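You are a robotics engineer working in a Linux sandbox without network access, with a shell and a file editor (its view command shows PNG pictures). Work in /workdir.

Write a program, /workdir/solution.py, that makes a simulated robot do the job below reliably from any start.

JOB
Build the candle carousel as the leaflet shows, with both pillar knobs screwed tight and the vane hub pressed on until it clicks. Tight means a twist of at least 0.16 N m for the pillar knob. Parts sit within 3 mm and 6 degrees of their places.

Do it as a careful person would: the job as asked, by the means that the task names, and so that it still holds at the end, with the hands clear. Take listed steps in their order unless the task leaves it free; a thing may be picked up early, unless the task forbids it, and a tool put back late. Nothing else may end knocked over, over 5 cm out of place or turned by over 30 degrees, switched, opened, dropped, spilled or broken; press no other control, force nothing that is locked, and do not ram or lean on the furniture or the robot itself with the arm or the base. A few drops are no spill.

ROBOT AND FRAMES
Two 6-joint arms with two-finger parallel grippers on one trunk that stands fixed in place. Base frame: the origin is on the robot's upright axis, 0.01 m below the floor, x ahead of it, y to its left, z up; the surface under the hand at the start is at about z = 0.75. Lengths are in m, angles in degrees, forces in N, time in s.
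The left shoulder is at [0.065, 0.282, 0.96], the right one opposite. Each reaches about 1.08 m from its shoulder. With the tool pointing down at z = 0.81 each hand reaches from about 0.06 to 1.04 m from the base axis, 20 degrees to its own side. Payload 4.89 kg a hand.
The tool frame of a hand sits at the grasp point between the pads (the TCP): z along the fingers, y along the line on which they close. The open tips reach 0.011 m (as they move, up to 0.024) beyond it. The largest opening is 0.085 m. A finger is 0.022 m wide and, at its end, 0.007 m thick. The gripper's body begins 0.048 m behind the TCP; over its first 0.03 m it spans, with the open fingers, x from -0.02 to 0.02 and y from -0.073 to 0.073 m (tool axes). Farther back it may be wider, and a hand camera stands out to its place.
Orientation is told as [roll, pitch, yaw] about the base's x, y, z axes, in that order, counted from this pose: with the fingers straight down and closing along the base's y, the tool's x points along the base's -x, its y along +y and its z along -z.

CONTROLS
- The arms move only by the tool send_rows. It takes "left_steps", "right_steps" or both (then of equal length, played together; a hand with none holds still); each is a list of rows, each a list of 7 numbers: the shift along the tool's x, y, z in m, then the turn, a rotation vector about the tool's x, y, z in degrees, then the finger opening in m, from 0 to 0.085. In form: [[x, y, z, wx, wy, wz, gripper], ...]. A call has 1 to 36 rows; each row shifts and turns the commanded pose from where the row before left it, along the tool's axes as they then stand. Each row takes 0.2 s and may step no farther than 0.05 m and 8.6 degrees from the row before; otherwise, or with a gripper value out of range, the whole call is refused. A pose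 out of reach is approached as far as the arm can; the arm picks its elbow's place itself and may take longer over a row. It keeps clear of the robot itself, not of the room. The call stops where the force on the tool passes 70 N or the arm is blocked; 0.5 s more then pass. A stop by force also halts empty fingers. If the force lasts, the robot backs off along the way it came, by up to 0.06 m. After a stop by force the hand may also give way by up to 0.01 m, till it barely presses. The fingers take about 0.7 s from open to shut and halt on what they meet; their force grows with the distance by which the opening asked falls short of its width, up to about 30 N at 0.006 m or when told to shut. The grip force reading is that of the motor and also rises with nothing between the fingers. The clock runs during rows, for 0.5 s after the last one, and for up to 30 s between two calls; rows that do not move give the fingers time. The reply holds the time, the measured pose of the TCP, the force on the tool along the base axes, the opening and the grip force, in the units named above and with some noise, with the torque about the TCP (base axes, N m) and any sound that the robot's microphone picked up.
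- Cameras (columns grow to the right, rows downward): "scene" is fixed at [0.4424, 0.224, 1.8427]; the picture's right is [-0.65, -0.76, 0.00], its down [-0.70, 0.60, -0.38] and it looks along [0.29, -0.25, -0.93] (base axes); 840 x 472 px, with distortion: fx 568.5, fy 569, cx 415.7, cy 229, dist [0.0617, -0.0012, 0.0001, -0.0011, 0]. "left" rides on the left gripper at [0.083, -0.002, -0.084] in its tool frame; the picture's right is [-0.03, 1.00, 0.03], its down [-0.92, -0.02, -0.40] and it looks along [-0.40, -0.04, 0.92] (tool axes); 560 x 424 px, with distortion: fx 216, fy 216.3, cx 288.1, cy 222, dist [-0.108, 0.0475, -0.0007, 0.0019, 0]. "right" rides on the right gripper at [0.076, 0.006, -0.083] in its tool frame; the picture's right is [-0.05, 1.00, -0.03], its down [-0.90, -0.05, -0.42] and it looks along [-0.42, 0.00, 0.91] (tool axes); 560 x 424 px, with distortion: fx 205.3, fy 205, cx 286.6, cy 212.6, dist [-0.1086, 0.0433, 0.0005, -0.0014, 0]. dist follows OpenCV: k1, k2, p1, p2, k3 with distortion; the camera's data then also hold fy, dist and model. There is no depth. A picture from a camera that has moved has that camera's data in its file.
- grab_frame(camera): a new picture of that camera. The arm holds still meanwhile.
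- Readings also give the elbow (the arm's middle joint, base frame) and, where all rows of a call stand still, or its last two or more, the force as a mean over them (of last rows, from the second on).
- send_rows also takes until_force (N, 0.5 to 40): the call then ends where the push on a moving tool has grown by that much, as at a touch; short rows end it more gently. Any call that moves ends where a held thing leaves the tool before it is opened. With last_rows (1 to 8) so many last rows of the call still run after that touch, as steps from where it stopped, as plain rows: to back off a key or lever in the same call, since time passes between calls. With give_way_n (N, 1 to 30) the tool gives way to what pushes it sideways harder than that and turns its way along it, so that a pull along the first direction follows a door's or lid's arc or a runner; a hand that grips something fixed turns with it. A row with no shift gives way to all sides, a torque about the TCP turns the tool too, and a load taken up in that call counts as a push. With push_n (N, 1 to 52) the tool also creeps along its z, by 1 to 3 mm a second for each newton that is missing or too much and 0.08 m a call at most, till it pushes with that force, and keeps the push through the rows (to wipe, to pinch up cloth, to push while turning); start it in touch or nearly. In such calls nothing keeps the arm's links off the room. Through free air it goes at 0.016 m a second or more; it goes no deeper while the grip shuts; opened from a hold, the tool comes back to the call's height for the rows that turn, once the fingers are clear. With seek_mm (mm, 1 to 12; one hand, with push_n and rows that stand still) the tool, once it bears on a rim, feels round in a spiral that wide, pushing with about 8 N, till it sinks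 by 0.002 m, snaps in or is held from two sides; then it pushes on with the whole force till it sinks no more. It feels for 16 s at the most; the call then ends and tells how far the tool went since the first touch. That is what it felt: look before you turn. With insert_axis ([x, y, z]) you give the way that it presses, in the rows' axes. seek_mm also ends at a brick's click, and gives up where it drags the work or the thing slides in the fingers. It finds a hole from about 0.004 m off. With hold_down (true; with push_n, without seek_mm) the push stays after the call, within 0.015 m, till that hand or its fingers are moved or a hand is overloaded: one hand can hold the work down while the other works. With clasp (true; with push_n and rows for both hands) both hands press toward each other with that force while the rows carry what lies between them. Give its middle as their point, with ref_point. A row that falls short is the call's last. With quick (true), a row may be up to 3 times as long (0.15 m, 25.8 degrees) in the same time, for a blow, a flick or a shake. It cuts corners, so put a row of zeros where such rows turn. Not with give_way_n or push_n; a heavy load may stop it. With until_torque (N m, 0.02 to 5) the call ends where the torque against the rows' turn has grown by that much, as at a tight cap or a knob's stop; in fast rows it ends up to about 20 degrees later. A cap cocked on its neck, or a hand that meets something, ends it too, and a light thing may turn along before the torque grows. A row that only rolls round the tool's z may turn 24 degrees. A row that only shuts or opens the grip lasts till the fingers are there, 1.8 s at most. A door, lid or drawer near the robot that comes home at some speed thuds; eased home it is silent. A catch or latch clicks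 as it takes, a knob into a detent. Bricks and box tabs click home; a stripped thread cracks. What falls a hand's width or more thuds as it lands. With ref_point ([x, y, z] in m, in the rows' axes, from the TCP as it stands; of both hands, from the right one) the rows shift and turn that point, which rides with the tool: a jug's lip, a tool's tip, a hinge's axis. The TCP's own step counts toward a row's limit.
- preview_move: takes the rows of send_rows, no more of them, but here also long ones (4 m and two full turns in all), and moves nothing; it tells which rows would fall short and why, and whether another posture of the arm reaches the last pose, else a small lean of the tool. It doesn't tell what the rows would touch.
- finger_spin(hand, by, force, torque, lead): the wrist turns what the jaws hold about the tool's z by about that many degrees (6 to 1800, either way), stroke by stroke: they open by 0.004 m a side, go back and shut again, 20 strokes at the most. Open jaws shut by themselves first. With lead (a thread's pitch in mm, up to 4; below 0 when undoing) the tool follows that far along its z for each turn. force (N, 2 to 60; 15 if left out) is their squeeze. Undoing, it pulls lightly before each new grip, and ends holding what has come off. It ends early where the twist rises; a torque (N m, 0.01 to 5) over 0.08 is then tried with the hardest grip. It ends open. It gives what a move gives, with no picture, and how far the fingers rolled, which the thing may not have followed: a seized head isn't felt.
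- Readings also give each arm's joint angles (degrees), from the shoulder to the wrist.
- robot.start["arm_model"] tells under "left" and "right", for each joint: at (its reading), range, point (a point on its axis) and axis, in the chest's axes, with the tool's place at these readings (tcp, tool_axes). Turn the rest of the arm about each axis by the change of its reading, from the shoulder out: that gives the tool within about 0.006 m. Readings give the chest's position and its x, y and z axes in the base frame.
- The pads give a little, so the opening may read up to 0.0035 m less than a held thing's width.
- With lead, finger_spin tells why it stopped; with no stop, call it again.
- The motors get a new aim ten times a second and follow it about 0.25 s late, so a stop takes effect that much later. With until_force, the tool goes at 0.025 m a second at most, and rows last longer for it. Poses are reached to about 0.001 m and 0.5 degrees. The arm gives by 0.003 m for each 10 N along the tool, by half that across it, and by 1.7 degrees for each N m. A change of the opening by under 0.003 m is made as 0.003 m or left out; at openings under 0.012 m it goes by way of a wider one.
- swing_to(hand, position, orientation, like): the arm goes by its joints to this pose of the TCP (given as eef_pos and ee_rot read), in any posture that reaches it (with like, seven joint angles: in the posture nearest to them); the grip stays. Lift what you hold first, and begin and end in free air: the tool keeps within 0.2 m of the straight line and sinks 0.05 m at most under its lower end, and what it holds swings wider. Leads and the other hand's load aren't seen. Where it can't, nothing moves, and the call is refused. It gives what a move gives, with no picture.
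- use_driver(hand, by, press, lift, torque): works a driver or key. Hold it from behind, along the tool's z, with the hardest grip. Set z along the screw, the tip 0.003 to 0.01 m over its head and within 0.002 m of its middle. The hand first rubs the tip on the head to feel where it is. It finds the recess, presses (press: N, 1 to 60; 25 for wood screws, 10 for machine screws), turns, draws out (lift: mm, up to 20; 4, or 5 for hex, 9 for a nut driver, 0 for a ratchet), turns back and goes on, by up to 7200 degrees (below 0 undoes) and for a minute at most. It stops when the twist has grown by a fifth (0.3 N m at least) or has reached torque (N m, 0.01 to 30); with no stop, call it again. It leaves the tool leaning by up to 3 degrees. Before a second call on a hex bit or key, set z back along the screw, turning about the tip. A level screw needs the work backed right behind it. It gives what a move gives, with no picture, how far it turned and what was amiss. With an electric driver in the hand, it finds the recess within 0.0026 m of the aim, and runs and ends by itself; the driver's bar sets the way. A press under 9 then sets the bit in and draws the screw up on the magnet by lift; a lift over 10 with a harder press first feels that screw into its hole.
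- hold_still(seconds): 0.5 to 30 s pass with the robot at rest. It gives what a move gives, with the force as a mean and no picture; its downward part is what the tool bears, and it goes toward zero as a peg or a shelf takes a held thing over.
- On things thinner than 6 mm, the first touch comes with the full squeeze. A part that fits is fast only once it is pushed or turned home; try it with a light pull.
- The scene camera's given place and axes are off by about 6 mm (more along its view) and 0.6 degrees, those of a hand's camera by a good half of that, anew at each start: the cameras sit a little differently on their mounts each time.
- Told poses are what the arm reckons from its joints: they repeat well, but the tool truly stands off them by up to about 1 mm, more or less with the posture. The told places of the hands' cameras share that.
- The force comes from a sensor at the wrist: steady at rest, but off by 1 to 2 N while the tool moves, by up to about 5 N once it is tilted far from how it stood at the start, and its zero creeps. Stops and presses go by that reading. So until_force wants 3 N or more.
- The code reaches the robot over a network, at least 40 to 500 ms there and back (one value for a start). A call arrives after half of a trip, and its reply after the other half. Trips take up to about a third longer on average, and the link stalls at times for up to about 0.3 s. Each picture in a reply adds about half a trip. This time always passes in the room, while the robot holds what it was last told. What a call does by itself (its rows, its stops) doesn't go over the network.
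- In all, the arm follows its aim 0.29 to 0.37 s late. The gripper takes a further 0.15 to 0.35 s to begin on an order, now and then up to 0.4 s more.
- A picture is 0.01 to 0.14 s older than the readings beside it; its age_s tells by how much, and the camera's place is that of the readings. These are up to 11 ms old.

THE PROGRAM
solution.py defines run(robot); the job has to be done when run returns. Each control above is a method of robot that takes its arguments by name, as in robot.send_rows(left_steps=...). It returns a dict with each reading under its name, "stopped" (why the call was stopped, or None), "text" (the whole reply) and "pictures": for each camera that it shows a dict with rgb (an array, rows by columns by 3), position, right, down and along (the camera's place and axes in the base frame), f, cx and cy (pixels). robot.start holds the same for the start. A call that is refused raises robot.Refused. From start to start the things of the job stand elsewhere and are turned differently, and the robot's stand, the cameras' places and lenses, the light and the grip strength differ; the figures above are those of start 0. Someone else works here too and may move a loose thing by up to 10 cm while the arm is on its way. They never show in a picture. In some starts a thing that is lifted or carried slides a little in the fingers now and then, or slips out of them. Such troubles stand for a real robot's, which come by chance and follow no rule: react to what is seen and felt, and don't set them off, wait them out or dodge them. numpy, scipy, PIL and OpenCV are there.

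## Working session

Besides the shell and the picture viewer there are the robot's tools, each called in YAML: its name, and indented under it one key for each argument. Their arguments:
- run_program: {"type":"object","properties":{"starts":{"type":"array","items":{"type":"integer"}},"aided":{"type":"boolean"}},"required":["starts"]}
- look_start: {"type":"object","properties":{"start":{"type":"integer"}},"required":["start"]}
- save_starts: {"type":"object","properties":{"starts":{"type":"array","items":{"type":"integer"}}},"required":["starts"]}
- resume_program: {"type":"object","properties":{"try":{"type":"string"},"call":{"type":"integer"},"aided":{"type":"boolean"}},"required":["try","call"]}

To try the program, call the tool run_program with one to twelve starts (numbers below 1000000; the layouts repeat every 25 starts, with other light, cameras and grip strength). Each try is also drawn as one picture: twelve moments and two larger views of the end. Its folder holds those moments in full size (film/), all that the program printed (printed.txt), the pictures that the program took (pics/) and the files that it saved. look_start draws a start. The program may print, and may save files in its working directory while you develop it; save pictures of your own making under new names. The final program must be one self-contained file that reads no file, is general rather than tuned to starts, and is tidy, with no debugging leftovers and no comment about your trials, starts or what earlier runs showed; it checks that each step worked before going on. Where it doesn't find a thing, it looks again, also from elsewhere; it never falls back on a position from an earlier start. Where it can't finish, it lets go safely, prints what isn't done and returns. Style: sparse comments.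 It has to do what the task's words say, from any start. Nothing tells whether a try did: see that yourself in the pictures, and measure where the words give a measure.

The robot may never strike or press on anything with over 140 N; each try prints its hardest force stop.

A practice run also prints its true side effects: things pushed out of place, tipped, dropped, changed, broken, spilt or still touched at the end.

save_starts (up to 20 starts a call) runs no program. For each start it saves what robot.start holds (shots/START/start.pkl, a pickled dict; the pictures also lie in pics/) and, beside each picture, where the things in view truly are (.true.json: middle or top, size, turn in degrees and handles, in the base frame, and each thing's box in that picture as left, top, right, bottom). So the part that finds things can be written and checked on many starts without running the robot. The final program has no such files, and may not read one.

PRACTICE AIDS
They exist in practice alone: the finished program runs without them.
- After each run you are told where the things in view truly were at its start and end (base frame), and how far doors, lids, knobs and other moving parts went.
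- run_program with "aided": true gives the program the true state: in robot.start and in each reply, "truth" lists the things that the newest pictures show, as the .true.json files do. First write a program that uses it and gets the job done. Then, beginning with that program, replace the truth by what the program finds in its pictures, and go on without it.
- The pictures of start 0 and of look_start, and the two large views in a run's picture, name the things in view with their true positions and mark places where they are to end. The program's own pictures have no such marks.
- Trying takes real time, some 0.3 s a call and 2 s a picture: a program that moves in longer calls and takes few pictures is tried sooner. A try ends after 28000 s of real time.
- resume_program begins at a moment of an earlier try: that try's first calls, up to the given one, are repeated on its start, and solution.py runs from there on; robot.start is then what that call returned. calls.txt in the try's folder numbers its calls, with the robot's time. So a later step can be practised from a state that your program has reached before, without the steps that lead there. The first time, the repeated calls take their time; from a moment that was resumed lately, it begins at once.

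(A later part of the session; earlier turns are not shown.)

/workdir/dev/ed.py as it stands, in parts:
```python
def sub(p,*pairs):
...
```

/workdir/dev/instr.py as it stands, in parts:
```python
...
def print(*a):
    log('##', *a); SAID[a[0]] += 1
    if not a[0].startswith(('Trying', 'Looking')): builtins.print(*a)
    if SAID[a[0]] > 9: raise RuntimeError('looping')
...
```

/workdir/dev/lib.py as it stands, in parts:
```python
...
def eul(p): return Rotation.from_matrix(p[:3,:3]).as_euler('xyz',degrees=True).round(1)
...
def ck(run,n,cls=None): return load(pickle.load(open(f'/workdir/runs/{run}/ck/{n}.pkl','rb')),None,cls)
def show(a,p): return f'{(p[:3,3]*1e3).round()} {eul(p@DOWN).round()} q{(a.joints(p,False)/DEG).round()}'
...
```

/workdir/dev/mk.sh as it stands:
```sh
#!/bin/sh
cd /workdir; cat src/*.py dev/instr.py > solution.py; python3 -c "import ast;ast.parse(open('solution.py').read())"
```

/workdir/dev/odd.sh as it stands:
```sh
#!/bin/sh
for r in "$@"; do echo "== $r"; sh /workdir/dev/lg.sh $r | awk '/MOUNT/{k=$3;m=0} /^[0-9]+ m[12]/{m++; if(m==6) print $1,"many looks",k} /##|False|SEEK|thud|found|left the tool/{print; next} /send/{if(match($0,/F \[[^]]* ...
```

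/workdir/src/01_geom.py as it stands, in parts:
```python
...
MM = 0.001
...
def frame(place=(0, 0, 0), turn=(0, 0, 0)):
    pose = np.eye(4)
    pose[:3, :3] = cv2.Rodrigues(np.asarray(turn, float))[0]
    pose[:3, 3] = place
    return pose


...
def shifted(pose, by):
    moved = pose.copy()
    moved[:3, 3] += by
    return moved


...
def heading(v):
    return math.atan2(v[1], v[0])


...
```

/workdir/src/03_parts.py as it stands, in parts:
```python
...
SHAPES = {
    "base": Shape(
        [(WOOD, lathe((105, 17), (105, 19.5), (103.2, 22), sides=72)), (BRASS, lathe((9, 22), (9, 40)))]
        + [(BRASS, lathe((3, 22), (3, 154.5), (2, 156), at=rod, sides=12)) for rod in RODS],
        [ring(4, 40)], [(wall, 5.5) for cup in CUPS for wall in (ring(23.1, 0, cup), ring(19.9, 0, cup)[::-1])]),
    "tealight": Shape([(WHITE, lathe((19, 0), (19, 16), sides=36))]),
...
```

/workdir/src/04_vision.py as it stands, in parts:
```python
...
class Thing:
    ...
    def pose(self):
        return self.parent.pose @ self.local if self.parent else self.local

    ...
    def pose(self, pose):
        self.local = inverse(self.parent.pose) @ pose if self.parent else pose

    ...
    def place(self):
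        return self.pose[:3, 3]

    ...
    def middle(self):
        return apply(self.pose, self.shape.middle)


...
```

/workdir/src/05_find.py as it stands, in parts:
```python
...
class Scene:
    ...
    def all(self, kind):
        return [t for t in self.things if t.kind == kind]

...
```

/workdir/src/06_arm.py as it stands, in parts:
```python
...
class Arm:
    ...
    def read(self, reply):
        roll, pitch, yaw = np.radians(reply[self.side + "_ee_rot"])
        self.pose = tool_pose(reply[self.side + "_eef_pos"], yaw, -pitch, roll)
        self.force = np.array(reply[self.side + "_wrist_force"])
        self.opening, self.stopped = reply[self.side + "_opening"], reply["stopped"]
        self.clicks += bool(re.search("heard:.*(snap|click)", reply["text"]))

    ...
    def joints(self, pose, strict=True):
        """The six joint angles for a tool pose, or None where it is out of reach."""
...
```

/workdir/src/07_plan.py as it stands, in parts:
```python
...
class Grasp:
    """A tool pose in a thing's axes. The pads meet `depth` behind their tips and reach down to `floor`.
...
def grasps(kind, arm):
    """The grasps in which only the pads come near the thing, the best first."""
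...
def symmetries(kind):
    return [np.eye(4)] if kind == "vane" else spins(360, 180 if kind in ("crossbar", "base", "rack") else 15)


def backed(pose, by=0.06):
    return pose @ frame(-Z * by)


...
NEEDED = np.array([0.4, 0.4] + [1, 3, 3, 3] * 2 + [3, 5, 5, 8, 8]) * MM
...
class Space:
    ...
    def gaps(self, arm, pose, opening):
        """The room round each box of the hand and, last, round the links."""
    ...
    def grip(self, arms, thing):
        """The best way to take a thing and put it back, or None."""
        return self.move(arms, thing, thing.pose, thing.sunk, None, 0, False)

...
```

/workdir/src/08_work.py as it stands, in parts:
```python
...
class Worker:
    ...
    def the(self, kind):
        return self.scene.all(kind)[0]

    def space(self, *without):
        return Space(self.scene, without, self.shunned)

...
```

run_program:
  starts: [237,228,229,230,231,233]
  aided: true

```text
start 237: the program ran to its end; ended at 1696 s after 842 calls; force stops 0; side effects: none; picture: runs/053_start237/film.png
truly, at the start (base frame, m): carousel base middle [0.823, -0.115, 0.82], turned -74.0 degrees; turntable middle [0.865, -0.513, 0.821], turned -12.0 degrees; snowman middle [0.756, -0.496, 0.772], turned -62.0 degrees; fir tree middle [1.026, -0.023, 0.772], turned -8.0 degrees; fir tree middle [0.634, -0.508, 0.772], turned -100.0 degrees; pillar middle [0.868, -0.278, 0.81], turned -127.0 degrees; pillar middle [0.868, -0.322, 0.81], turned -38.0 degrees; crossbar middle [0.637, -0.161, 0.748], turned 81.0 degrees; vane middle [0.733, 0.089, 0.749], turned 70.0 degrees; vane middle [0.618, 0.112, 0.754], turned -87.0 degrees; vane middle [0.817, 0.34, 0.749], turned 178.0 degrees; vane middle [0.98, 0.282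, 0.749], turned 130.0 degrees; vane middle [0.867, 0.113, 0.765], turned -17.0 degrees; vane middle [0.845, 0.044, 0.765], turned -17.0 degrees; cream tealight middle [0.647, -0.322, 0.75], turned 70.0 degrees; cream tealight middle [0.741, -0.285, 0.75], turned 121.0 degrees
truly, at the end (base frame, m): carousel base middle [0.821, -0.113, 0.82], turned -75.0 degrees; turntable middle [0.821, -0.113, 0.843], turned 174.0 degrees; snowman middle [0.795, -0.107, 0.825], turned -77.0 degrees; fir tree middle [0.824, -0.085, 0.824], turned -109.0 degrees; fir tree middle [0.843, -0.128, 0.825], turned 91.0 degrees; pillar middle [0.802, -0.042, 0.82], turned -129.0 degrees; pillar middle [0.84, -0.184, 0.82], turned 24.0 degrees; crossbar middle [0.821, -0.113, 0.882], turned -75.0 degrees; vane middle [0.733, 0.089, 0.749], turned 70.0 degrees; vane middle [0.854, -0.054, 0.924], turned 61.0 degrees; vane middle [0.755, -0.113, 0.925], turned -179.0 degrees; vane middle [0.788, -0.055, 0.924], turned 121.0 degrees; vane middle [0.856, -0.169, 0.925], turned -59.0 degrees; vane middle [0.888, -0.111, 0.924], turned 1.0 degrees; cream tealight middle [0.858, -0.047, 0.773], turned 109.0 degrees; cream tealight middle [0.887, -0.15, 0.773], turned 106.0 degrees
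TypeError: can't multiply sequence by non-int of type 'numpy.bool'
the snowman could not be lined up x1;

start 228: the program ran to its end; ended at 1729 s after 730 calls; force stops 0; side effects: none; picture: runs/053_start228/film.png
truly, at the start (base frame, m): carousel base middle [0.868, 0.055, 0.828], turned -99.0 degrees; turntable middle [0.995, -0.383, 0.829], turned -154.0 degrees; snowman middle [0.849, -0.38, 0.78], turned -89.0 degrees; fir tree middle [0.779, -0.145, 0.78], turned 62.0 degrees; fir tree middle [0.881, -0.258, 0.78], turned 108.0 degrees; pillar middle [0.943, -0.132, 0.818], turned -75.0 degrees; pillar middle [0.941, -0.181, 0.818], turned -157.0 degrees; crossbar middle [0.704, -0.022, 0.756], turned -78.0 degrees; vane middle [0.692, 0.318, 0.772], turned -7.0 degrees; vane middle [0.684, 0.246, 0.772], turned -7.0 degrees; vane middle [0.676, 0.175, 0.772], turned -7.0 degrees; vane middle [0.897, 0.376, 0.756], turned -103.0 degrees; vane middle [0.983, 0.239, 0.756], turned -122.0 degrees; vane middle [0.681, 0.421, 0.756], turned -160.0 degrees; cream tealight middle [0.661, 0.093, 0.758], turned -98.0 degrees; cream tealight middle [0.695, -0.174, 0.758], turned -73.0 degrees
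truly, at the end (base frame, m): carousel base middle [0.807, -0.007, 0.828], turned -72.0 degrees; turntable middle [0.807, -0.007, 0.851], turned 145.0 degrees; snowman middle [0.781, -0.005, 0.832], turned -80.0 degrees; fir tree middle [0.823, 0.015, 0.832], turned -123.0 degrees; pillar middle [0.83, -0.077, 0.828], turned 86.0 degrees; pillar middle [0.785, 0.063, 0.828], turned -170.0 degrees; crossbar middle [0.807, -0.007, 0.89], turned -72.0 degrees; vane middle [0.873, -0.019, 0.931], turned -10.0 degrees; vane middle [0.764, -0.058, 0.932], turned -130.0 degrees; vane middle [0.785, 0.055, 0.932], turned 110.0 degrees; vane middle [0.897, 0.376, 0.756], turned -103.0 degrees; vane middle [0.983, 0.239, 0.756], turned -122.0 degrees; vane middle [0.681, 0.421, 0.756], turned -160.0 degrees; cream tealight middle [0.773, -0.074, 0.78], turned -125.0 degrees; cream tealight middle [0.841, 0.06, 0.78], turned -85.0 degrees; cream tealight middle [0.74, 0.027, 0.78], turned -168.0 degrees
TypeError: can't multiply sequence by non-int of type 'numpy.bool'
the tree could not be lined up x2; something has been moved x1;

start 229: the program ran to its end; ended at 1495 s after 700 calls; force stops 0; side effects: none; picture: runs/053_start229/film.png
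truly, at the start (base frame, m): carousel base middle [0.751, 0.225, 0.819], turned -63.0 degrees; turntable middle [0.899, -0.082, 0.832], turned -102.0 degrees; snowman middle [1.029, -0.049, 0.771], turned 7.0 degrees; fir tree middle [0.753, 0.048, 0.771], turned 153.0 degrees; fir tree middle [0.936, 0.224, 0.771], turned -89.0 degrees; pillar middle [0.899, 0.07, 0.809], turned 172.0 degrees; pillar middle [0.912, 0.027, 0.809], turned 64.0 degrees; crossbar middle [0.566, 0.226, 0.747], turned -72.0 degrees; vane middle [0.541, 0.614, 0.747], turned 142.0 degrees; vane middle [0.58, 0.441, 0.763], turned 9.0 degrees; vane middle [0.657, 0.387, 0.747], turned 34.0 degrees; vane middle [0.797, 0.616, 0.747], turned 108.0 degrees; vane middle [0.744, 0.508, 0.763], turned 23.0 degrees; vane middle [0.885, 0.439, 0.747], turned -33.0 degrees; cream tealight middle [0.696, -0.15, 0.749], turned 29.0 degrees; cream tealight middle [0.816, -0.079, 0.749], turned 60.0 degrees
truly, at the end (base frame, m): carousel base middle [0.672, 0.169, 0.819], turned -49.0 degrees; turntable middle [0.672, 0.169, 0.842], turned -132.0 degrees; snowman middle [0.666, 0.143, 0.823], turned 28.0 degrees; fir tree middle [0.652, 0.187, 0.823], turned 51.0 degrees; fir tree middle [0.697, 0.178, 0.823], turned 78.0 degrees; pillar middle [0.623, 0.225, 0.819], turned -147.0 degrees; pillar middle [0.722, 0.114, 0.819], turned 136.0 degrees; crossbar middle [0.672, 0.17, 0.881], turned -49.0 degrees; vane middle [0.541, 0.614, 0.747], turned 142.0 degrees; vane middle [0.638, 0.112, 0.923], turned -121.0 degrees; vane middle [0.739, 0.169, 0.923], turned -1.0 degrees; vane middle [0.797, 0.616, 0.747], turned 108.0 degrees; vane middle [0.744, 0.508, 0.763], turned 23.0 degrees; vane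 middle [0.64, 0.228, 0.923], turned 119.0 degrees; cream tealight middle [0.677, 0.244, 0.771], turned 40.0 degrees; cream tealight middle [0.748, 0.164, 0.771], turned -34.0 degrees
TypeError: can't multiply sequence by non-int of type 'numpy.bool'

start 230: the program ran to its end; ended at 1318 s after 660 calls; force stops 0; side effects: none; picture: runs/053_start230/film.png
truly, at the start (base frame, m): carousel base middle [0.82, 0.018, 0.827], turned -87.0 degrees; turntable middle [0.873, -0.384, 0.828], turned 23.0 degrees; snowman middle [0.962, 0.022, 0.779], turned -172.0 degrees; fir tree middle [0.982, -0.08, 0.779], turned 160.0 degrees; fir tree middle [0.686, -0.364, 0.779], turned 82.0 degrees; pillar middle [0.963, -0.161, 0.817], turned 129.0 degrees; pillar middle [0.926, -0.224, 0.817], turned -69.0 degrees; crossbar middle [0.644, 0.063, 0.755], turned 97.0 degrees; vane middle [0.717, 0.411, 0.756], turned 81.0 degrees; vane middle [0.619, 0.385, 0.759], turned -161.0 degrees; vane middle [0.598, 0.217, 0.756], turned 85.0 degrees; vane middle [0.996, 0.401, 0.756], turned -81.0 degrees; vane middle [0.849, 0.278, 0.772], turned 14.0 degrees; vane middle [0.866, 0.208, 0.772], turned 14.0 degrees; cream tealight middle [0.717, -0.271, 0.757], turned 46.0 degrees; cream tealight middle [0.807, -0.254, 0.757], turned 180.0 degrees
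truly, at the end (base frame, m): carousel base middle [0.795, 0.003, 0.827], turned -58.0 degrees; turntable middle [0.794, 0.004, 0.85], turned -85.0 degrees; snowman middle [0.768, 0.001, 0.831], turned -107.0 degrees; fir tree middle [0.81, -0.019, 0.832], turned 121.0 degrees; fir tree middle [0.806, 0.028, 0.831], turned -32.0 degrees; pillar middle [0.834, -0.06, 0.827], turned -155.0 degrees; pillar middle [0.756, 0.066, 0.827], turned -97.0 degrees; crossbar middle [0.795, 0.004, 0.889], turned 122.0 degrees; vane middle [0.717, 0.411, 0.756], turned 81.0 degrees; vane middle [0.619, 0.385, 0.759], turned -161.0 degrees; vane middle [0.735, 0.035, 0.931], turned 152.0 degrees; vane middle [0.996, 0.401, 0.756], turned -81.0 degrees; vane middle [0.849, 0.278, 0.772], turned 14.0 degrees; vane middle [0.866, 0.208, 0.772], turned 14.0 degrees; cream tealight middle [0.812, 0.077, 0.78], turned 138.0 degrees; cream tealight middle [0.72, 0.021, 0.78], turned -179.0 degrees
TypeError: can't multiply sequence by non-int of type 'numpy.bool'

start 231: the program ran to its end; ended at 1458 s after 642 calls; force stops 0; side effects: none; picture: runs/053_start231/film.png
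truly, at the start (base frame, m): carousel base middle [0.839, 0.102, 0.812], turned -5.0 degrees; turntable middle [0.964, -0.263, 0.813], turned -119.0 degrees; snowman middle [0.998, -0.112, 0.764], turned -165.0 degrees; fir tree middle [0.873, -0.352, 0.764], turned 44.0 degrees; fir tree middle [0.715, -0.321, 0.764], turned 84.0 degrees; pillar middle [0.868, -0.09, 0.802], turned 60.0 degrees; pillar middle [0.894, -0.127, 0.802], turned -49.0 degrees; crossbar middle [0.687, 0.109, 0.74], turned 83.0 degrees; vane middle [0.679, 0.532, 0.74], turned -10.0 degrees; vane middle [0.738, 0.313, 0.756], turned -6.0 degrees; vane middle [0.73, 0.242, 0.756], turned -6.0 degrees; vane middle [0.786, 0.477, 0.74], turned 87.0 degrees; vane middle [0.942, 0.314, 0.74], turned 87.0 degrees; vane middle [0.915, 0.449, 0.74], turned 75.0 degrees; cream tealight middle [0.646, -0.032, 0.742], turned -58.0 degrees; cream tealight middle [0.607, 0.086, 0.742], turned -151.0 degrees
truly, at the end (base frame, m): carousel base middle [0.756, 0.076, 0.812], turned -43.0 degrees; turntable middle [0.756, 0.077, 0.835], turned 100.0 degrees; snowman middle [0.731, 0.064, 0.816], turned 179.0 degrees; fir tree middle [0.739, 0.097, 0.815], turned -10.0 degrees; fir tree middle [0.782, 0.082, 0.816], turned -55.0 degrees; pillar middle [0.702, 0.127, 0.812], turned 98.0 degrees; pillar middle [0.81, 0.026, 0.812], turned 26.0 degrees; crossbar middle [0.756, 0.076, 0.874], turned -43.0 degrees; vane middle [0.679, 0.532, 0.74], turned -10.0 degrees; vane middle [0.726, 0.018, 0.916], turned -117.0 degrees; vane middle [0.786, 0.137, 0.915], turned 63.0 degrees; vane middle [0.786, 0.477, 0.74], turned 87.0 degrees; vane middle [0.942, 0.314, 0.74], turned 87.0 degrees; vane middle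 [0.915, 0.449, 0.74], turned 75.0 degrees; cream tealight middle [0.681, 0.073, 0.764], turned -57.0 degrees; cream tealight middle [0.753, 0.151, 0.764], turned -148.0 degrees
TypeError: can't multiply sequence by non-int of type 'numpy.bool'

start 233: the program ran to its end; ended at 792 s after 454 calls; force stops 0; side effects: none; picture: runs/053_start233/film.png
truly, at the start (base frame, m): carousel base middle [0.845, 0.046, 0.809], turned 2.0 degrees; turntable middle [0.986, -0.173, 0.81], turned 91.0 degrees; snowman middle [0.684, 0.057, 0.761], turned 27.0 degrees; fir tree middle [0.833, -0.145, 0.761], turned -146.0 degrees; fir tree middle [0.681, -0.217, 0.761], turned -127.0 degrees; pillar middle [1.053, -0.048, 0.799], turned 169.0 degrees; pillar middle [1.081, -0.112, 0.799], turned -180.0 degrees; crossbar middle [0.646, -0.028, 0.737], turned -66.0 degrees; vane middle [0.578, 0.285, 0.737], turned -87.0 degrees; vane middle [0.688, 0.469, 0.737], turned 154.0 degrees; vane middle [0.693, 0.184, 0.753], turned 16.0 degrees; vane middle [0.853, 0.45, 0.737], turned 77.0 degrees; vane middle [0.705, 0.318, 0.737], turned 56.0 degrees; vane middle [0.867, 0.227, 0.753], turned 15.0 degrees; cream tealight middle [0.73, -0.275, 0.739], turned 32.0 degrees; cream tealight middle [0.859, -0.225, 0.739], turned -13.0 degrees
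truly, at the end (base frame, m): carousel base middle [0.788, 0.031, 0.809], turned -46.0 degrees; turntable middle [0.788, 0.03, 0.832], turned 61.0 degrees; snowman middle [0.765, 0.016, 0.813], turned 44.0 degrees; fir tree middle [0.812, 0.018, 0.813], turned 37.0 degrees; fir tree middle [0.787, 0.058, 0.813], turned 159.0 degrees; pillar middle [1.111, -0.104, 0.762], turned 25.0 degrees; pillar middle [0.736, 0.084, 0.809], turned 155.0 degrees; crossbar middle [0.646, -0.028, 0.737], turned -66.0 degrees; vane middle [0.578, 0.285, 0.737], turned -87.0 degrees; vane middle [0.688, 0.469, 0.737], turned 154.0 degrees; vane middle [0.693, 0.184, 0.753], turned 16.0 degrees; vane middle [0.853, 0.45, 0.737], turned 77.0 degrees; vane middle [0.705, 0.318, 0.737], turned 56.0 degrees; vane middle [0.867, 0.227, 0.753], turned 15.0 degrees; cream tealight middle [0.786, -0.045, 0.761], turned 16.0 degrees; cream tealight middle [0.712, 0.031, 0.761], turned 2.0 degrees
Stopped, as there is no way to grip the pillar. Not done: pillar, crossbar, knob, hub, vane.
the pillar slipped out of the fingers x1;
```

```bash
cd /workdir; tail -12 runs/053_start237/log.txt | cut -c1-200; sh dev/lg.sh 053_start233 | tail -22 | cut -c1-200; cat dev/lg.sh
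```

```text
  File "solution.py", line 1836, in advance
    return self.pick(best[2])
           ~~~~~~~~~^^^^^^^^^
  File "solution.py", line 2230, in <lambda>
    old = getattr(cls, name); setattr(cls, name, lambda s, *a, **k: f(old, s, *a, **k))
                                                                    ~^^^^^^^^^^^^^^^^^
  File "solution.py", line 2251, in _
    log('PICK', m.thing.kind, m.arm.side, m.thing.place / MM, 'tool', eul(m.thing.pose @ m.take @ DOWN), 'cost %.1f' % m.cost, 'final' * m.grasp.final, 'askew%.0f' % (gap(m.take, m.hold)[1] / DEG) * (
                                                                                                                               ~~~~~~~~^~~~~~~~~~~~~~~
TypeError: can't multiply sequence by non-int of type 'numpy.bool'

842 1696s END cpu194 mem523
432 send r {} F [2 .5 7.4] g19.2 z975.7 
433 send r {} F [2.1 .5 7.3] g19.2 z975.6 
434 send r {} F [2.1 .6 7.4] g19.2 z976.6 
434 trim 3 [.4 -.2 .6] drift [.1 0 .1]
436 m2 base .80 d[-.1 0 0] err[-.2 .7 .6] | pillar .77 d[-.3 -.1 -.1] err[.4 0 1.6] tilt .2/1
437 send r {uf6} F [1.9 .6 7.1] g19.2 z973.5 
438 send r {} F [1.9 .7 7.2] g19.2 z973.5 
439 send r {} F [2 .8 6.8] g19.2 z973.5 
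440 send r {} F [2.4 .7 6.8] g19.2 z973.4 
440 trim 3 [-.2 -.8 -.1] drift [-.3 -.3 -.1]
441 send r {uf4.5} F [2.4 .8 8.2] g19.2 z960.7 STOP13
442 send r {uf7 gw2} F [2 .5 9.2] g19.2 z960.7 STOP3
443 send r SEEK F [2.1 .6 7.3] g19.2 z881.0 
444 send r {uf7 gw2} F [3.4 1 7.8] g19.2 z845.6 
445 send r {uf7 gw2} F [2.2 .3 13.1] g19.2 z836.9 
445 release at [735.1 83.6 22.3] F [2.2 .3 13.1] g19.2 29.9
446 send r {} F [2.1 .6 7.6] g27.2 z836.9 
447 send r {} F [2.5 .7 6.9] g27.2 z868.3 
449 m2 base .74 d[.1 1 0] r[0 0 .7] err[-.2 -.4 .6] | pillar .79 d[-.1 0 -.8] r[.2 0 .4] err[-.1 -.4 -.2] tilt .2/0
449 ## Stopped, as there is no way to grip the pillar. Not done: pillar, crossbar, knob, hub, vane.
450 send r {} F [1.7 .9 7] g27.2 z928.5 
454 END cpu104 mem484
#!/bin/sh
# lg.sh run from to
awk -v a=${2:-0} -v b=${3:-99999} '$1+0>=a && $1+0<=b || $1+0==0' /workdir/runs/$1/log.txt | grep -v -e '-- ck' | sed -E "s/ +/ /g; s/\[ /[/g; s/ \]/]/g; s/stopped in row ([0-9]+) \([a-z]+ hand\): the force on the tool changed.*/STOP\1/; s/'until_force': /uf/; s/\{'push_n[^}]*\}/SEEK/; s/\{'hand[^}]*\}//; s/; the commanded pose.*//; s/, 'give_way_n': / gw/; s/-0\.( |\])/0\1/g; s/([0-9])\.( |\])/\1\2/g; s/tilt 0.0\/0//g; s/err\[[^]]*[0-9]{2}[^]]*\]( tilt [0-9.\/]*)?//g; s/([ [-])0\./\1./g; s/^([0-9]+) [0-9]+s/\1/; s/r\[0 0 (-?\.[0-4]|0)\]//g; s/ +/ /g"
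```

View /workdir/runs/053_start233/film.png

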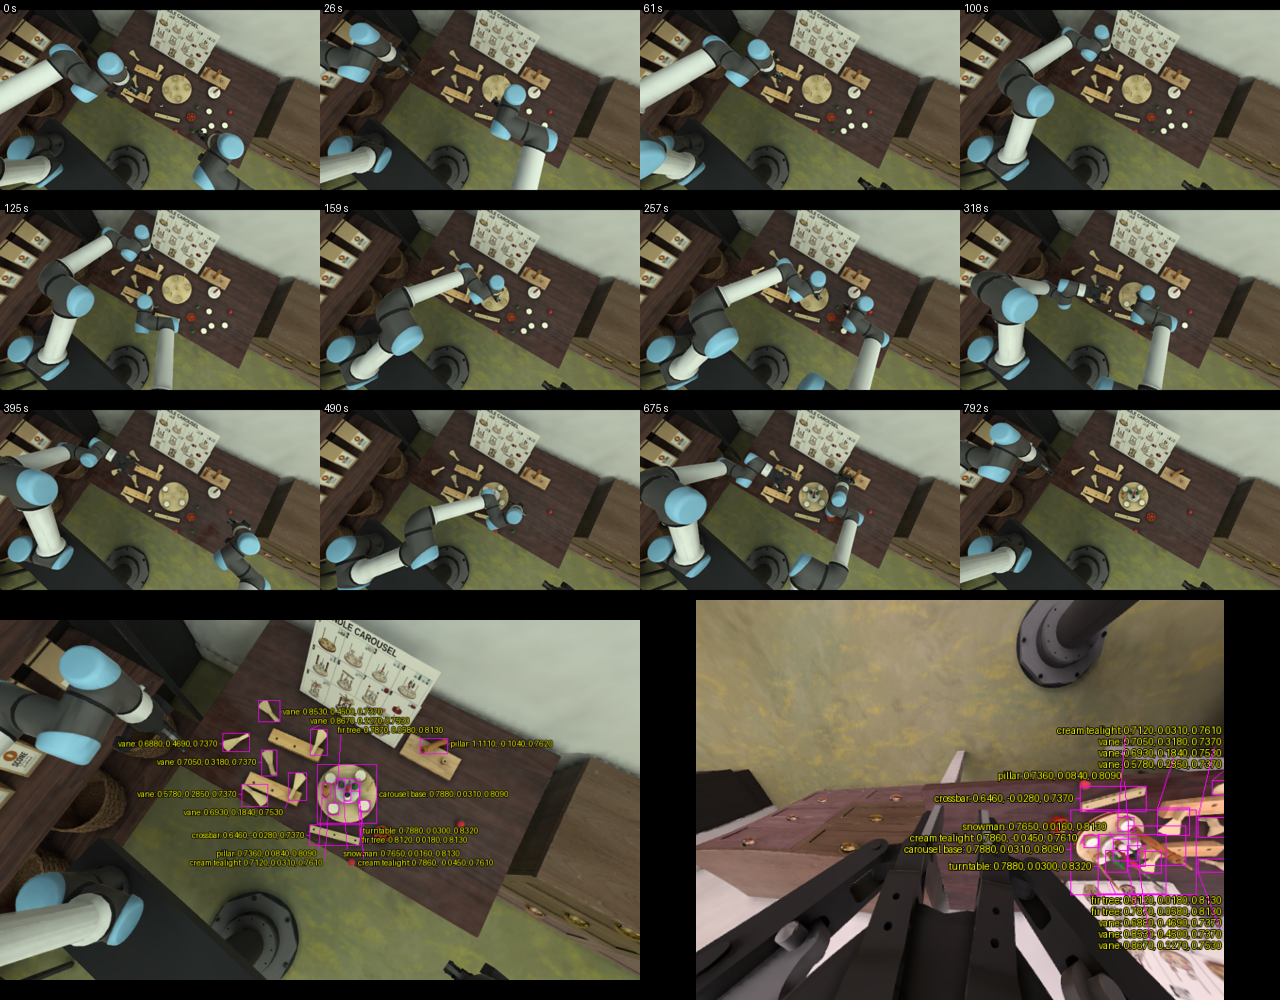

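```bash
cd /workdir; sed -i "s/'final' \* m.grasp.final/'final' * bool(m.grasp.final)/" dev/instr.py; cat dev/lib.py; sh dev/lg.sh 053_start233 | grep -n -E "PICK pillar|slipped|found|Looking|opening|left the tool" | tail -8 | cut -c1-200; ls runs/053_start233/ck | sort -n | tail -5
```

```text
import os; os.environ['OPENBLAS_NUM_THREADS']='1'
import glob,pickle,sys,time,json; sys.path.insert(0,'/workdir/dev')
for f in sorted(glob.glob('/workdir/src/*.py')): exec(compile(open(f).read(),f,'exec'))
np.set_printoptions(precision=4,suppress=True,linewidth=200)
hand_shape=lambda g,l:Hand(g,l).shape
class Mnt:
    def __init__(s,fix=None): s.fix=np.eye(4) if fix is None else fix
def pview(f,mounts):
    c=pickle.load(open(f,'rb')); T=frame(c['tool'][0]); T[:3,:3]=c['tool'][1]
    v=View(c,mounts[c['hand']]); v.blockers=[(hand_shape(c['g'],inverse(T)@v.told),T)]; v.name=f.split('/')[-1]; v.hand=c['hand']; v.tool=T; return v
def asdict(v):
    P=v.pose; return dict(rgb=v.rgb,position=P[:3,3],right=P[:3,0],down=P[:3,1],along=P[:3,2],f=v.focal[0],fy=v.focal[1],cx=v.centre[0],cy=v.centre[1],dist=v.dist)
def overlay(v,things,others=(),size=420,pad=12,found=False,box=None):
    uv=np.vstack([v.project(apply(t.pose,t.shape.points)) for t in things]); lo,hi=np.maximum(uv.min(0)-pad,0),np.minimum(uv.max(0)+pad,v.size)
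    if box is not None: lo,hi=np.array(box[:2]),np.array(box[2:])
    k=size/max((hi-lo).max(),10); c=(lo+hi)/2; M=np.array([[k,0,size/2-k*c[0]],[0,k,size/2-k*c[1]]])
    im=cv2.warpAffine(v.rgb,M,(size,size),flags=cv2.INTER_CUBIC)[:,:,::-1].copy()
    for t in things:
        o=Outline(t,v,others)
        if len(o.points)<4: continue
        for p in o.pixels()@M[:,:2].T+M[:,2]: cv2.circle(im,(int(p[0]*16),int(p[1]*16)),10,(255,255,0),-1,cv2.LINE_AA,4)
    cv2.putText(im,getattr(v,'name',''),(2,12),0,.4,(0,255,0)); return im
def grid(ims,cols,out='/workdir/tmp/a.png'):
    ims=list(ims)
    while len(ims)%cols: ims.append(ims[0]*0)
    cv2.imwrite(out,np.vstack([np.hstack(ims[i:i+cols]) for i in range(0,len(ims),cols)]))
from ortho import truth
import re
NAMES={'carousel base':'base','fir tree':'tree','cream tealight':'tealight'}
def survey(n):
    M={h:Mnt() for h in('right','left')}; V=[]
    for i,c in enumerate(pickle.load(open(f'/workdir/data/s{n}.pkl','rb'))):
        v=View(c,M[c['hand']]); v.blockers=[(hand_shape(c['g'],inverse(c['tool'])@v.told),c['tool'])]; v.name=f'{n}:{i}'; v.tool=c['tool']; V.append(v)
    return M,V
SV=sorted(int(re.findall(r'\d+',f)[-1]) for f in glob.glob('/workdir/data/s*.pkl'))
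def eul(p): return Rotation.from_matrix(p[:3,:3]).as_euler('xyz',degrees=True).round(1)
def world(n):
    M,V=survey(n); w=pickle.load(open(f'/workdir/data/w{n}.pkl','rb')); S=Scene(); S.height=w['z']; S.things=[Thing(k,p) for k,p in w['things']]
    for h in M: M[h].fix=w['fix'][h]; balance(M[h],[v for v in V if v.mount is M[h]],S.height)
    return M,V,S
_s=open('/workdir/dev/instr.py').read(); exec(_s[_s.index('TN = '):_s.index('def overlay')]); exec(_s[_s.index('def dump'):_s.index('def wrap_')])
exec(_s[_s.index('def overlay'):_s.index('def dump')].replace('def overlay','def ovl'))
def saved(run,*ns,cls=None):
    raw=[pickle.load(open(f'/workdir/runs/{run}/v/{n}.pkl','rb')) for n in ns]; B=load(raw[-1][2],None,cls); V=[]
    for pic,side,_ in raw:
        pic['rgb']=cv2.imdecode(pic['rgb'],1); a=B.arms[side=='left']; a.picture=lambda:pic; v=B.look(a); v.raw=pic; V.append(v); del a.picture
    return B,V
def ck(run,n,cls=None): return load(pickle.load(open(f'/workdir/runs/{run}/ck/{n}.pkl','rb')),None,cls)
def show(a,p): return f'{(p[:3,3]*1e3).round()} {eul(p@DOWN).round()} q{(a.joints(p,False)/DEG).round()}'
def from_pics(run,upto=999):
    """Survey views of a clean run; tool poses are the survey's goals."""
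    fs=sorted(f for f in glob.glob(f'/workdir/runs/{run}/pics/*.json') if 2<int(f.split('/')[-1].split('_')[0])<=upto)
    B=ck('049_start146',sorted(int(f[:-4]) for f in os.listdir('/workdir/runs/049_start146/ck') if f[0].isdigit())[0]); V=[]; seen=set()
    B.scene=Scene()
    for a in B.arms: a.fix=np.eye(4); a.pose=a.aim=a.rest; a.opening=WIDE
    for f in fs:
        pic=json.load(open(f)); pic['rgb']=cv2.imread(f[:-4]+'png')[:,:,::-1].copy(); a=B.arms['left' in f]
        told=View(pic,a).told
        if a not in seen:
            seen.add(a); x,y,yaw,tilt=SURVEY[0]; a.bracket=inverse(tool_pose(np.array([x,y,1.0])*a.mirror))@told; a.hands={}
        a.pose=told@inverse(a.bracket); B.other(a).pose=B.other(a).rest
        a.picture=lambda:pic; v=B.look(a); v.name=f.split('/')[-1][:-5]; v.raw=dict(pic,n=v.name); V.append(v); del a.picture
    return B,V
154:403 opening 19.6 force 29.7
157:406 send r {} F [2.7 .8 6.2] g0.0 z976.7 stopped in row 4 (right hand): the held thing left the tool
161:406 true joints [13.0, 70.5, .0, 29.4, 154.7, 88.5, -.9] w: [.4491, -.3231, 1.102] right joints allow a turn about the tool's z of: [170.0, -170.0] chest position: [.0, .0, .96] chest axes: [[1.0,
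162:406 ## Trying again: the pillar slipped out of the fingers.
163:406 ## Looking for the pillar.
164:413 found pillar [1158.4 -124.9 743.9] [18.9 67.6 176.7] err[-.5 0 2.1] tilt 68.9/111
165:413 PICK pillar right [1080 -113.2 743.1] tool [0 -55 14.9] cost 2.3 final 
169:422 opening 19.2 force 29.7
389.pkl
404.pkl
406.pkl
423.pkl
449.pkl
```

```bash
cd /workdir; cat src/03_parts.py
```

```text
WOOD, WHITE, RED, GREEN, BROWN, BLACK, BRASS, STEEL = range(8)
CUPS = [polar(75, (45 + 90 * k) * DEG, 22) for k in range(4)]
RODS = [polar(74, 180 * k * DEG) for k in range(2)]
PEGS = [polar(27, 120 * k * DEG, 29) for k in range(3)]
SLOTS = block([-10], (-72, 0, 72), [20])
BLADE = np.vstack([block([x], (-half, half), (-0.4, 0.4))
                   for x, half in ((34, 7.2), (86.6, 21.1), (91.4, 18.8), (97.7, 4.5))])
PILLAR_END = [(11.8, 0), (11.8, 7.3), (8.8, 10.6)], [(8.8, 10.6), (10.9, 14), (9, 18)]
SHAPES = {
    "base": Shape(
        [(WOOD, lathe((105, 17), (105, 19.5), (103.2, 22), sides=72)), (BRASS, lathe((9, 22), (9, 40)))]
        + [(BRASS, lathe((3, 22), (3, 154.5), (2, 156), at=rod, sides=12)) for rod in RODS],
        [ring(4, 40)], [(wall, 5.5) for cup in CUPS for wall in (ring(23.1, 0, cup), ring(19.9, 0, cup)[::-1])]),
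    "tealight": Shape([(WHITE, lathe((19, 0), (19, 16), sides=36))]),
    "turntable": Shape(
        [(WHITE, lathe((42, 23), (42, 29), sides=48)), (RED, lathe((6.4, 29), (6.9, 80), (6.6, 104))),
         (STEEL, lathe((2.8, 104), (2.8, 152), (1, 158), sides=12)),
         (BRASS, lathe((1.5, 0), (3, 3), (3, 23), sides=12))]
        + [(BRASS, lathe((2.3, 0), (2.3, 8), (1.5, 10.3), at=peg, sides=12)) for peg in PEGS]),
    "tree": Shape(
        [(BROWN, lathe((10.3, 0), (10.3, 17))), (GREEN, lathe((12.4, 17), (6.9, 30.7))),
         (GREEN, lathe((10.4, 30.7), (4.7, 44))), (GREEN, lathe((7.4, 44), (0.5, 60)))]),
    "snowman": Shape(
        [(BROWN, lathe((10.3, 0), (10.3, 17))),
         (WHITE, lathe((9.3, 17), (11.3, 20), (12.1, 25), (10.3, 31), (4.8, 37))),
         (WHITE, lathe((5, 37), (8.6, 40.5), (9, 45), (6.8, 49.5), (5, 50.2))),
         (BLACK, lathe((8.9, 50.2), (8.9, 51.7))), (BLACK, lathe((5.4, 51.7), (5.4, 60)))]),
    "pillar": Shape(
        [(BROWN, lathe(*[(r, abs(end - z)) for r, z in profile])) for end in (0, 112) for profile in PILLAR_END]
        + [(BROWN, lathe((9, 18), (9.7, 56), (9, 94)))], [ring(4.4, 112, sides=12)]),
    "crossbar": Shape(
        [(WOOD, block((-88.2, 88.2), (-12.2, 12.2), (0, 12)))],
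        [ring(3.3, 12, at, 12) for at in RODS + [(0, 0, 0)]]),
    "knob": Shape([(RED, lathe((8.8, 0), (12.6, 5.5), (12.7, 11), (11.5, 16), (8.6, 19.5), (3.5, 22)))]),
    "hub": Shape(
        [(RED, lathe((29.2, 0), (29.2, 14.7), sides=36)), (BRASS, lathe((7, 14.7), (7, 32.7), (3, 39)))],
        [square(3.95, polar(20, 60 * k * DEG, 14.7), 60 * k * DEG) for k in range(6)]),
    "vane": Shape(
        [(WOOD, block((-5.2, 34), (-5.9, 5.9), (0, 11.8))),
         (WOOD, np.vstack([square(half, Z * z) for half, z in ((3.9, 0), (3.9, -9.3), (2.7, -11.3))])),
         (WOOD, apply(frame(Z * 6, X * 30.5 * DEG), BLADE))]),
    "rack": Shape([(WOOD, block((-24, 24), (-100, 100), (0, 20)))], [square(4.1, slot) for slot in SLOTS]),
    "stand": Shape([(WOOD, block((-44.4, 44.4), (-99.2, 99.2), (0, 11.5)))]),
    "leaflet": Shape([(WHITE, apply(frame(turn=Y * 30 * DEG), block((0, 1), (-210, 210), (1, 297))))],
                     spacing=4 * MM),
}
STAND_PEGS = block([0], (-78, -50, -29, 29, 50, 78), (20, 27, 34)) * MM
SHAPES["stand"].cloud = np.vstack([SHAPES["stand"].cloud, STAND_PEGS])


def tip_reach(opening):
    return math.sqrt(0.0575 ** 2 - (opening / 2 - 0.0057) ** 2) - 0.0337


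def hand_boxes(opening, lens):
    """The hand as boxes (pose, half size) in its tool frame; the fingertips come first."""
    tip, half = tip_reach(opening), opening / 2

    def link(a, b, width, thickness):
        a, b = np.array(a, float), np.array(b, float)
        return frame((a + b) / 2, swing(Z, unit(b - a))), np.array([width, thickness, norm(b - a)]) / 2

    boxes = [link((0, s * (half + 0.0037), tip - 0.0375), (0, s * (half + 0.0037), tip), 0.022, 0.0074)
             for s in (1, -1)]
    for s in (1, -1):
        knuckle = (0, s * 0.062, -0.070 - 0.24 * opening)
        boxes += [link((0, s * (half + 0.010), tip - 0.048), (0, s * (half + 0.010), tip - 0.006), 0.017, 0.007),
                  link((0, s * (half + 0.018), tip - 0.060), (0, s * (half + 0.018), tip - 0.039), 0.028, 0.036),
                  link((0, s * 0.0132, -0.078), (0, s * (half + 0.0085), tip - 0.039), 0.039, 0.014),
                  link(knuckle, (0, s * (half + 0.028), tip - 0.046), 0.028, 0.014)]
    camera = lens @ frame((0, 0, -0.012))
    return boxes + [link((0, 0, -0.110), (0, 0, -0.049), 0.040, 0.086),
                    link((-0.047, 0, -0.126), (-0.047, 0, -0.082), 0.024, 0.038),
                    link((0.036, 0, -0.126), camera[:3, 3], 0.012, 0.024),
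                    (camera, np.array([0.015, 0.018, 0.014]))]


class Hand:
    """The hand at one opening."""

    def __init__(self, opening, lens):
        boxes = hand_boxes(opening, lens)
        self.axes = np.hstack([pose[:3, :3] for pose, _ in boxes])
        self.middles = np.hstack([pose[:3, 3] @ pose[:3, :3] for pose, _ in boxes])
        self.halves = np.hstack([half for _, half in boxes])
        self.corners = np.array([apply(pose, block(*zip(-half, half))) for pose, half in boxes])

    def shape(self):
        return Shape([(BLACK, corners / MM) for corners in self.corners[:12]], spacing=1.0)

    def gaps(self, points):
        outside = abs(self.axes.T @ points.T - self.middles[:, None]) - self.halves[:, None]
        return outside.reshape(len(self.corners), 3, len(points)).max(1).min(1, initial=0.025)
```

```bash
cd /workdir; cat > tmp/t1.py <<'EOF'
exec(open('/workdir/dev/lib.py').read())
B=ck('053_start233',449); t=[x for x in B.scene.all('pillar') if not x.parent][0]
print(t.pose, t.sunk, B.scene.height, [(x.kind,x.place.round(3),eul(x.pose)) for x in B.scene.things if x.kind in('stand','leaflet')])
for name,sp in (('all',B.space(t)),('nostand',B.space(t,B.the('stand'))),('noleaf',B.space(t,B.the('leaflet'))),('none',B.space(*B.scene.things))):
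    m=sp.grip(B.arms,t); print(name, m and (m.cost,m.arm.side,show(m.arm,t.pose@m.take)))
sp=B.space(t); level=t.pose@frame(turn=Z*heading(t.pose[2,:3])); R=[]
for a in B.arms:
    for g in grasps('pillar',a):
        for s in symmetries('pillar'):
            p=level@s@g.take
            if all(a.joints(e) is not None for e in (p,shifted(p,Z*t.sunk),backed(p))):
                gp=sp.gaps(a,p,g.wide)-NEEDED; R.append((gp.min(),gp.argmin(),a.side,show(a,p)))
print(len(R))
for r in sorted(R)[::-1][:8]: print(r)
EOF
python3 tmp/t1.py
```

```text
[[-0.3798 -0.3528 -0.8552  1.1584]
 [ 0.0218 -0.9276  0.373  -0.1249]
 [-0.9248  0.123   0.36    0.7439]
 [ 0.      0.      0.      1.    ]] 0.032 0.7315610170952147 [('leaflet', array([1.009, 0.208, 0.733]), array([0. , 0. , 5.3])), ('stand', array([ 1.082, -0.119,  0.731]), array([0. , 0. , 8.1]))]
all None
nostand None
noleaf None
none None
0
```

```bash
cd /workdir; grep -n "LYING" -A4 src/05_find.py | head -40; cat dev/ed.py; python3 - <<'EOF'
import sys; sys.path.insert(0,'dev')
from ed import sub
sub('src/07',('"pillar": [(21, 56), (21, 76)]}','"pillar": [(21, 56), (21, 76), (23.6, 4), (23.6, 108)]}'))
EOF
python3 tmp/t1.py
```

```text
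159:LYING = {"vane": [resting("vane", *way) for way in ((-35.5, 8.5), (-76, -5.5), (-108, -8.5), (167, 0), (130, 0))],
160-         "turntable": [resting("turntable", 0, 30)],
161-         **{kind: [np.eye(4), resting(kind, 0, 90)] for kind in ("tree", "snowman", "pillar", "knob")}}
162-FALLEN = {"vane": [(roll, 0) for roll in range(0, 360, 30)], "tree": [(0, 84), (0, 99)],
163-          "snowman": [(0, 86), (0, 97)], "pillar": [(0, 90)], "turntable": [(0, 30), (0, 108)],
--
206:            rests = LYING[kind][:1]
207-            for slot, spin in itertools.product(self.slots(), spins(360, 90)):
208-                pose = slot @ spin @ DROOP
209-                found.append((chart.score(SHAPES[kind], pose) - 0.1, Thing(kind, pose)))
210-        for rest, rise in itertools.product(rests, (0, 12 * MM, 21 * MM) if on_top else [0]):
def sub(p,*pairs):
    import glob; p=glob.glob('/workdir/'+p+'*')[0]; s=open(p).read()
    for x in pairs:
        if len(x)==3:
            assert s.count(x[0])==1,(p,x[0],s.count(x[0])); a=s.index(x[0]); b=s.index(x[1],a+1) if x[1] else len(s); s=s[:a]+x[2]+s[b:]
        else:
            assert s.count(x[0])==1,(p,x[0],s.count(x[0])); s=s.replace(*x)
    open(p,'w').write(s)
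[[-0.3798 -0.3528 -0.8552  1.1584]
 [ 0.0218 -0.9276  0.373  -0.1249]
 [-0.9248  0.123   0.36    0.7439]
 [ 0.      0.      0.      1.    ]] 0.032 0.7315610170952147 [('leaflet', array([1.009, 0.208, 0.733]), array([0. , 0. , 5.3])), ('stand', array([ 1.082, -0.119,  0.731]), array([0. , 0. , 8.1]))]
all (np.float64(2.2112782742891253), 'right', '[1055.  -93.  793.] [ 54.  -7. -66.] q[  9.  83.  30. 168.  81.  75.]')
nostand (np.float64(2.2112782742891253), 'right', '[1055.  -93.  793.] [ 54.  -7. -66.] q[  9.  83.  30. 168.  81.  75.]')
noleaf (np.float64(2.2112782742891253), 'right', '[1055.  -93.  793.] [ 54.  -7. -66.] q[  9.  83.  30. 168.  81.  75.]')
none (np.float64(2.2112782742891253), 'right', '[1055.  -93.  793.] [ 54.  -7. -66.] q[  9.  83.  30. 168.  81.  75.]')
60
(np.float64(0.012220456687868572), np.int64(0), 'right', '[1057.  -91.  795.] [-43.  16. 122.] q[  10.   83.   24.  153.   86. -117.]')
(np.float64(0.01222045668786835), np.int64(1), 'right', '[1057.  -91.  795.] [ 43. -16. -58.] q[ 10.  83.  24. 153.  86.  63.]')
(np.float64(0.01196641253110822), np.int64(1), 'right', '[1058.  -93.  796.] [ 42. -10. -52.] q[  8.  84.  20. 146.  77.  61.]')
(np.float64(0.01196641253110822), np.int64(0), 'right', '[1058.  -93.  796.] [-42.  10. 128.] q[   8.   84.   20.  146.   77. -119.]')
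(np.float64(0.011337138710639709), np.int64(1), 'right', '[1058.  -93.  796.] [ 42. -10. -52.] q[  8.  84.  20. 146.  77.  61.]')
(np.float64(0.011337138710639709), np.int64(0), 'right', '[1058.  -93.  796.] [-42.  10. 128.] q[   8.   84.   20.  146.   77. -119.]')
(np.float64(0.010612570403622932), np.int64(2), 'right', '[1055.  -89.  795.] [-45.  21. 117.] q[  12.   84.   24.  157.   93. -115.]')
(np.float64(0.010612570403622821), np.int64(6), 'right', '[1055.  -89.  795.] [ 45. -21. -63.] q[ 12.  84.  24. 157.  93.  65.]')
```

```bash
cd /workdir; python3 - <<'EOF'
import sys; sys.path.insert(0,'dev')
from ed import sub
sub('src/07',('''            yield Grasp(width, 7, tilt * way, at=Z * height, play=play, lying=True)
''','''            lever = abs(height - SHAPES[kind].middle[2] / MM)
            yield Grasp(width, 7, tilt * way, at=Z * height, play=play, lying=True, cost=(lever / 35) ** 2)
'''))
EOF
sh dev/mk.sh
```

```text
(no output)
```

resume_program:
  try: "053_start233"
  call: 449
  aided: true

```text
start 233: the program ran to its end; ended at 1860 s after 443 calls; force stops 0; side effects: none; picture: runs/054_start233/film.png
truly, at the start (base frame, m): carousel base middle [0.845, 0.046, 0.809], turned 2.0 degrees; turntable middle [0.986, -0.173, 0.81], turned 91.0 degrees; snowman middle [0.684, 0.057, 0.761], turned 27.0 degrees; fir tree middle [0.833, -0.145, 0.761], turned -146.0 degrees; fir tree middle [0.681, -0.217, 0.761], turned -127.0 degrees; pillar middle [1.053, -0.048, 0.799], turned 169.0 degrees; pillar middle [1.081, -0.112, 0.799], turned -180.0 degrees; crossbar middle [0.646, -0.028, 0.737], turned -66.0 degrees; vane middle [0.578, 0.285, 0.737], turned -87.0 degrees; vane middle [0.688, 0.469, 0.737],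 turned 154.0 degrees; vane middle [0.693, 0.184, 0.753], turned 16.0 degrees; vane middle [0.853, 0.45, 0.737], turned 77.0 degrees; vane middle [0.705, 0.318, 0.737], turned 56.0 degrees; vane middle [0.867, 0.227, 0.753], turned 15.0 degrees; cream tealight middle [0.73, -0.275, 0.739], turned 32.0 degrees; cream tealight middle [0.859, -0.225, 0.739], turned -13.0 degrees
truly, at the end (base frame, m): carousel base middle [0.784, 0.029, 0.809], turned -49.0 degrees; turntable middle [0.784, 0.029, 0.832], turned 57.0 degrees; snowman middle [0.761, 0.017, 0.813], turned 39.0 degrees; fir tree middle [0.807, 0.015, 0.812], turned 33.0 degrees; fir tree middle [0.786, 0.056, 0.813], turned 155.0 degrees; pillar middle [0.832, -0.027, 0.809], turned -10.0 degrees; pillar middle [0.736, 0.086, 0.809], turned 152.0 degrees; crossbar middle [0.784, 0.029, 0.871], turned -50.0 degrees; vane middle [0.719, 0.038, 0.913], turned 172.0 degrees; vane middle [0.759, 0.091, 0.913], turned 112.0 degrees; vane middle [0.809, -0.033, 0.912], turned -68.0 degrees; vane middle [0.85, 0.02, 0.912], turned -8.0 degrees; vane middle [0.744, -0.023, 0.913], turned -128.0 degrees; vane middle [0.825, 0.082, 0.912], turned 52.0 degrees; cream tealight middle [0.777, -0.046, 0.761], turned 13.0 degrees; cream tealight middle [0.709, 0.035, 0.761], turned -2.0 degrees
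The carousel is built.
```

```bash
cd /workdir; sh dev/odd.sh 053_start237 053_start228 053_start229 053_start230 053_start231 054_start233; rm -rf runs/04[0-3]_*/v runs/04[0-3]_*/pics runs/03*/v runs/03*/pics
```

```text
== 053_start237
342 ## Trying again: the snowman could not be lined up.
485 send r SEEK F [-.1 1.3 1.8] g24.0 z906.1 stopped in row 2 (right hand): it sank and bears again, or is held from two sides
831 ## Looking for the vane.
842 found vane [717.9 45.5 754.1] [-34.8 8.2 69.9] err[-.7 .3 .7] tilt 35.6/35
== 053_start228
307 ## Trying again: the tree could not be lined up.
315 ## Trying again: the tree could not be lined up.
460 confirm crossbar False .00 moved [0 0 0] 
460 confirm crossbar False .00 moved [0 0 0] 
461 ## Trying again: something has been moved.
461 ## Looking for the crossbar.
473 found crossbar [845.1 -413.6 750] [0 0 90.2] err[.1 -.6 0] 
== 053_start229
470 send l SEEK F [2 -.2 3.1] g24.1 z905.2 stopped in row 2 (left hand): it sank and bears again, or is held from two sides
== 053_start230
498 send l SEEK F [-.3 -.4 2] g24.0 z909.8 stopped in row 2 (left hand): it sank and bears again, or is held from two sides
== 053_start231
== 054_start233
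582 send r SEEK F [.6 -.8 2.5] g25.2 z907.7 stopped in row 2 (right hand): it sank and bears again, or is held from two sides
623 send r SEEK F [0 -1.4 2.6] g24.5 z907.4 stopped in row 2 (right hand): it sank and bears again, or is held from two sides
888 many looks vane
888 ## The carousel is built.
```

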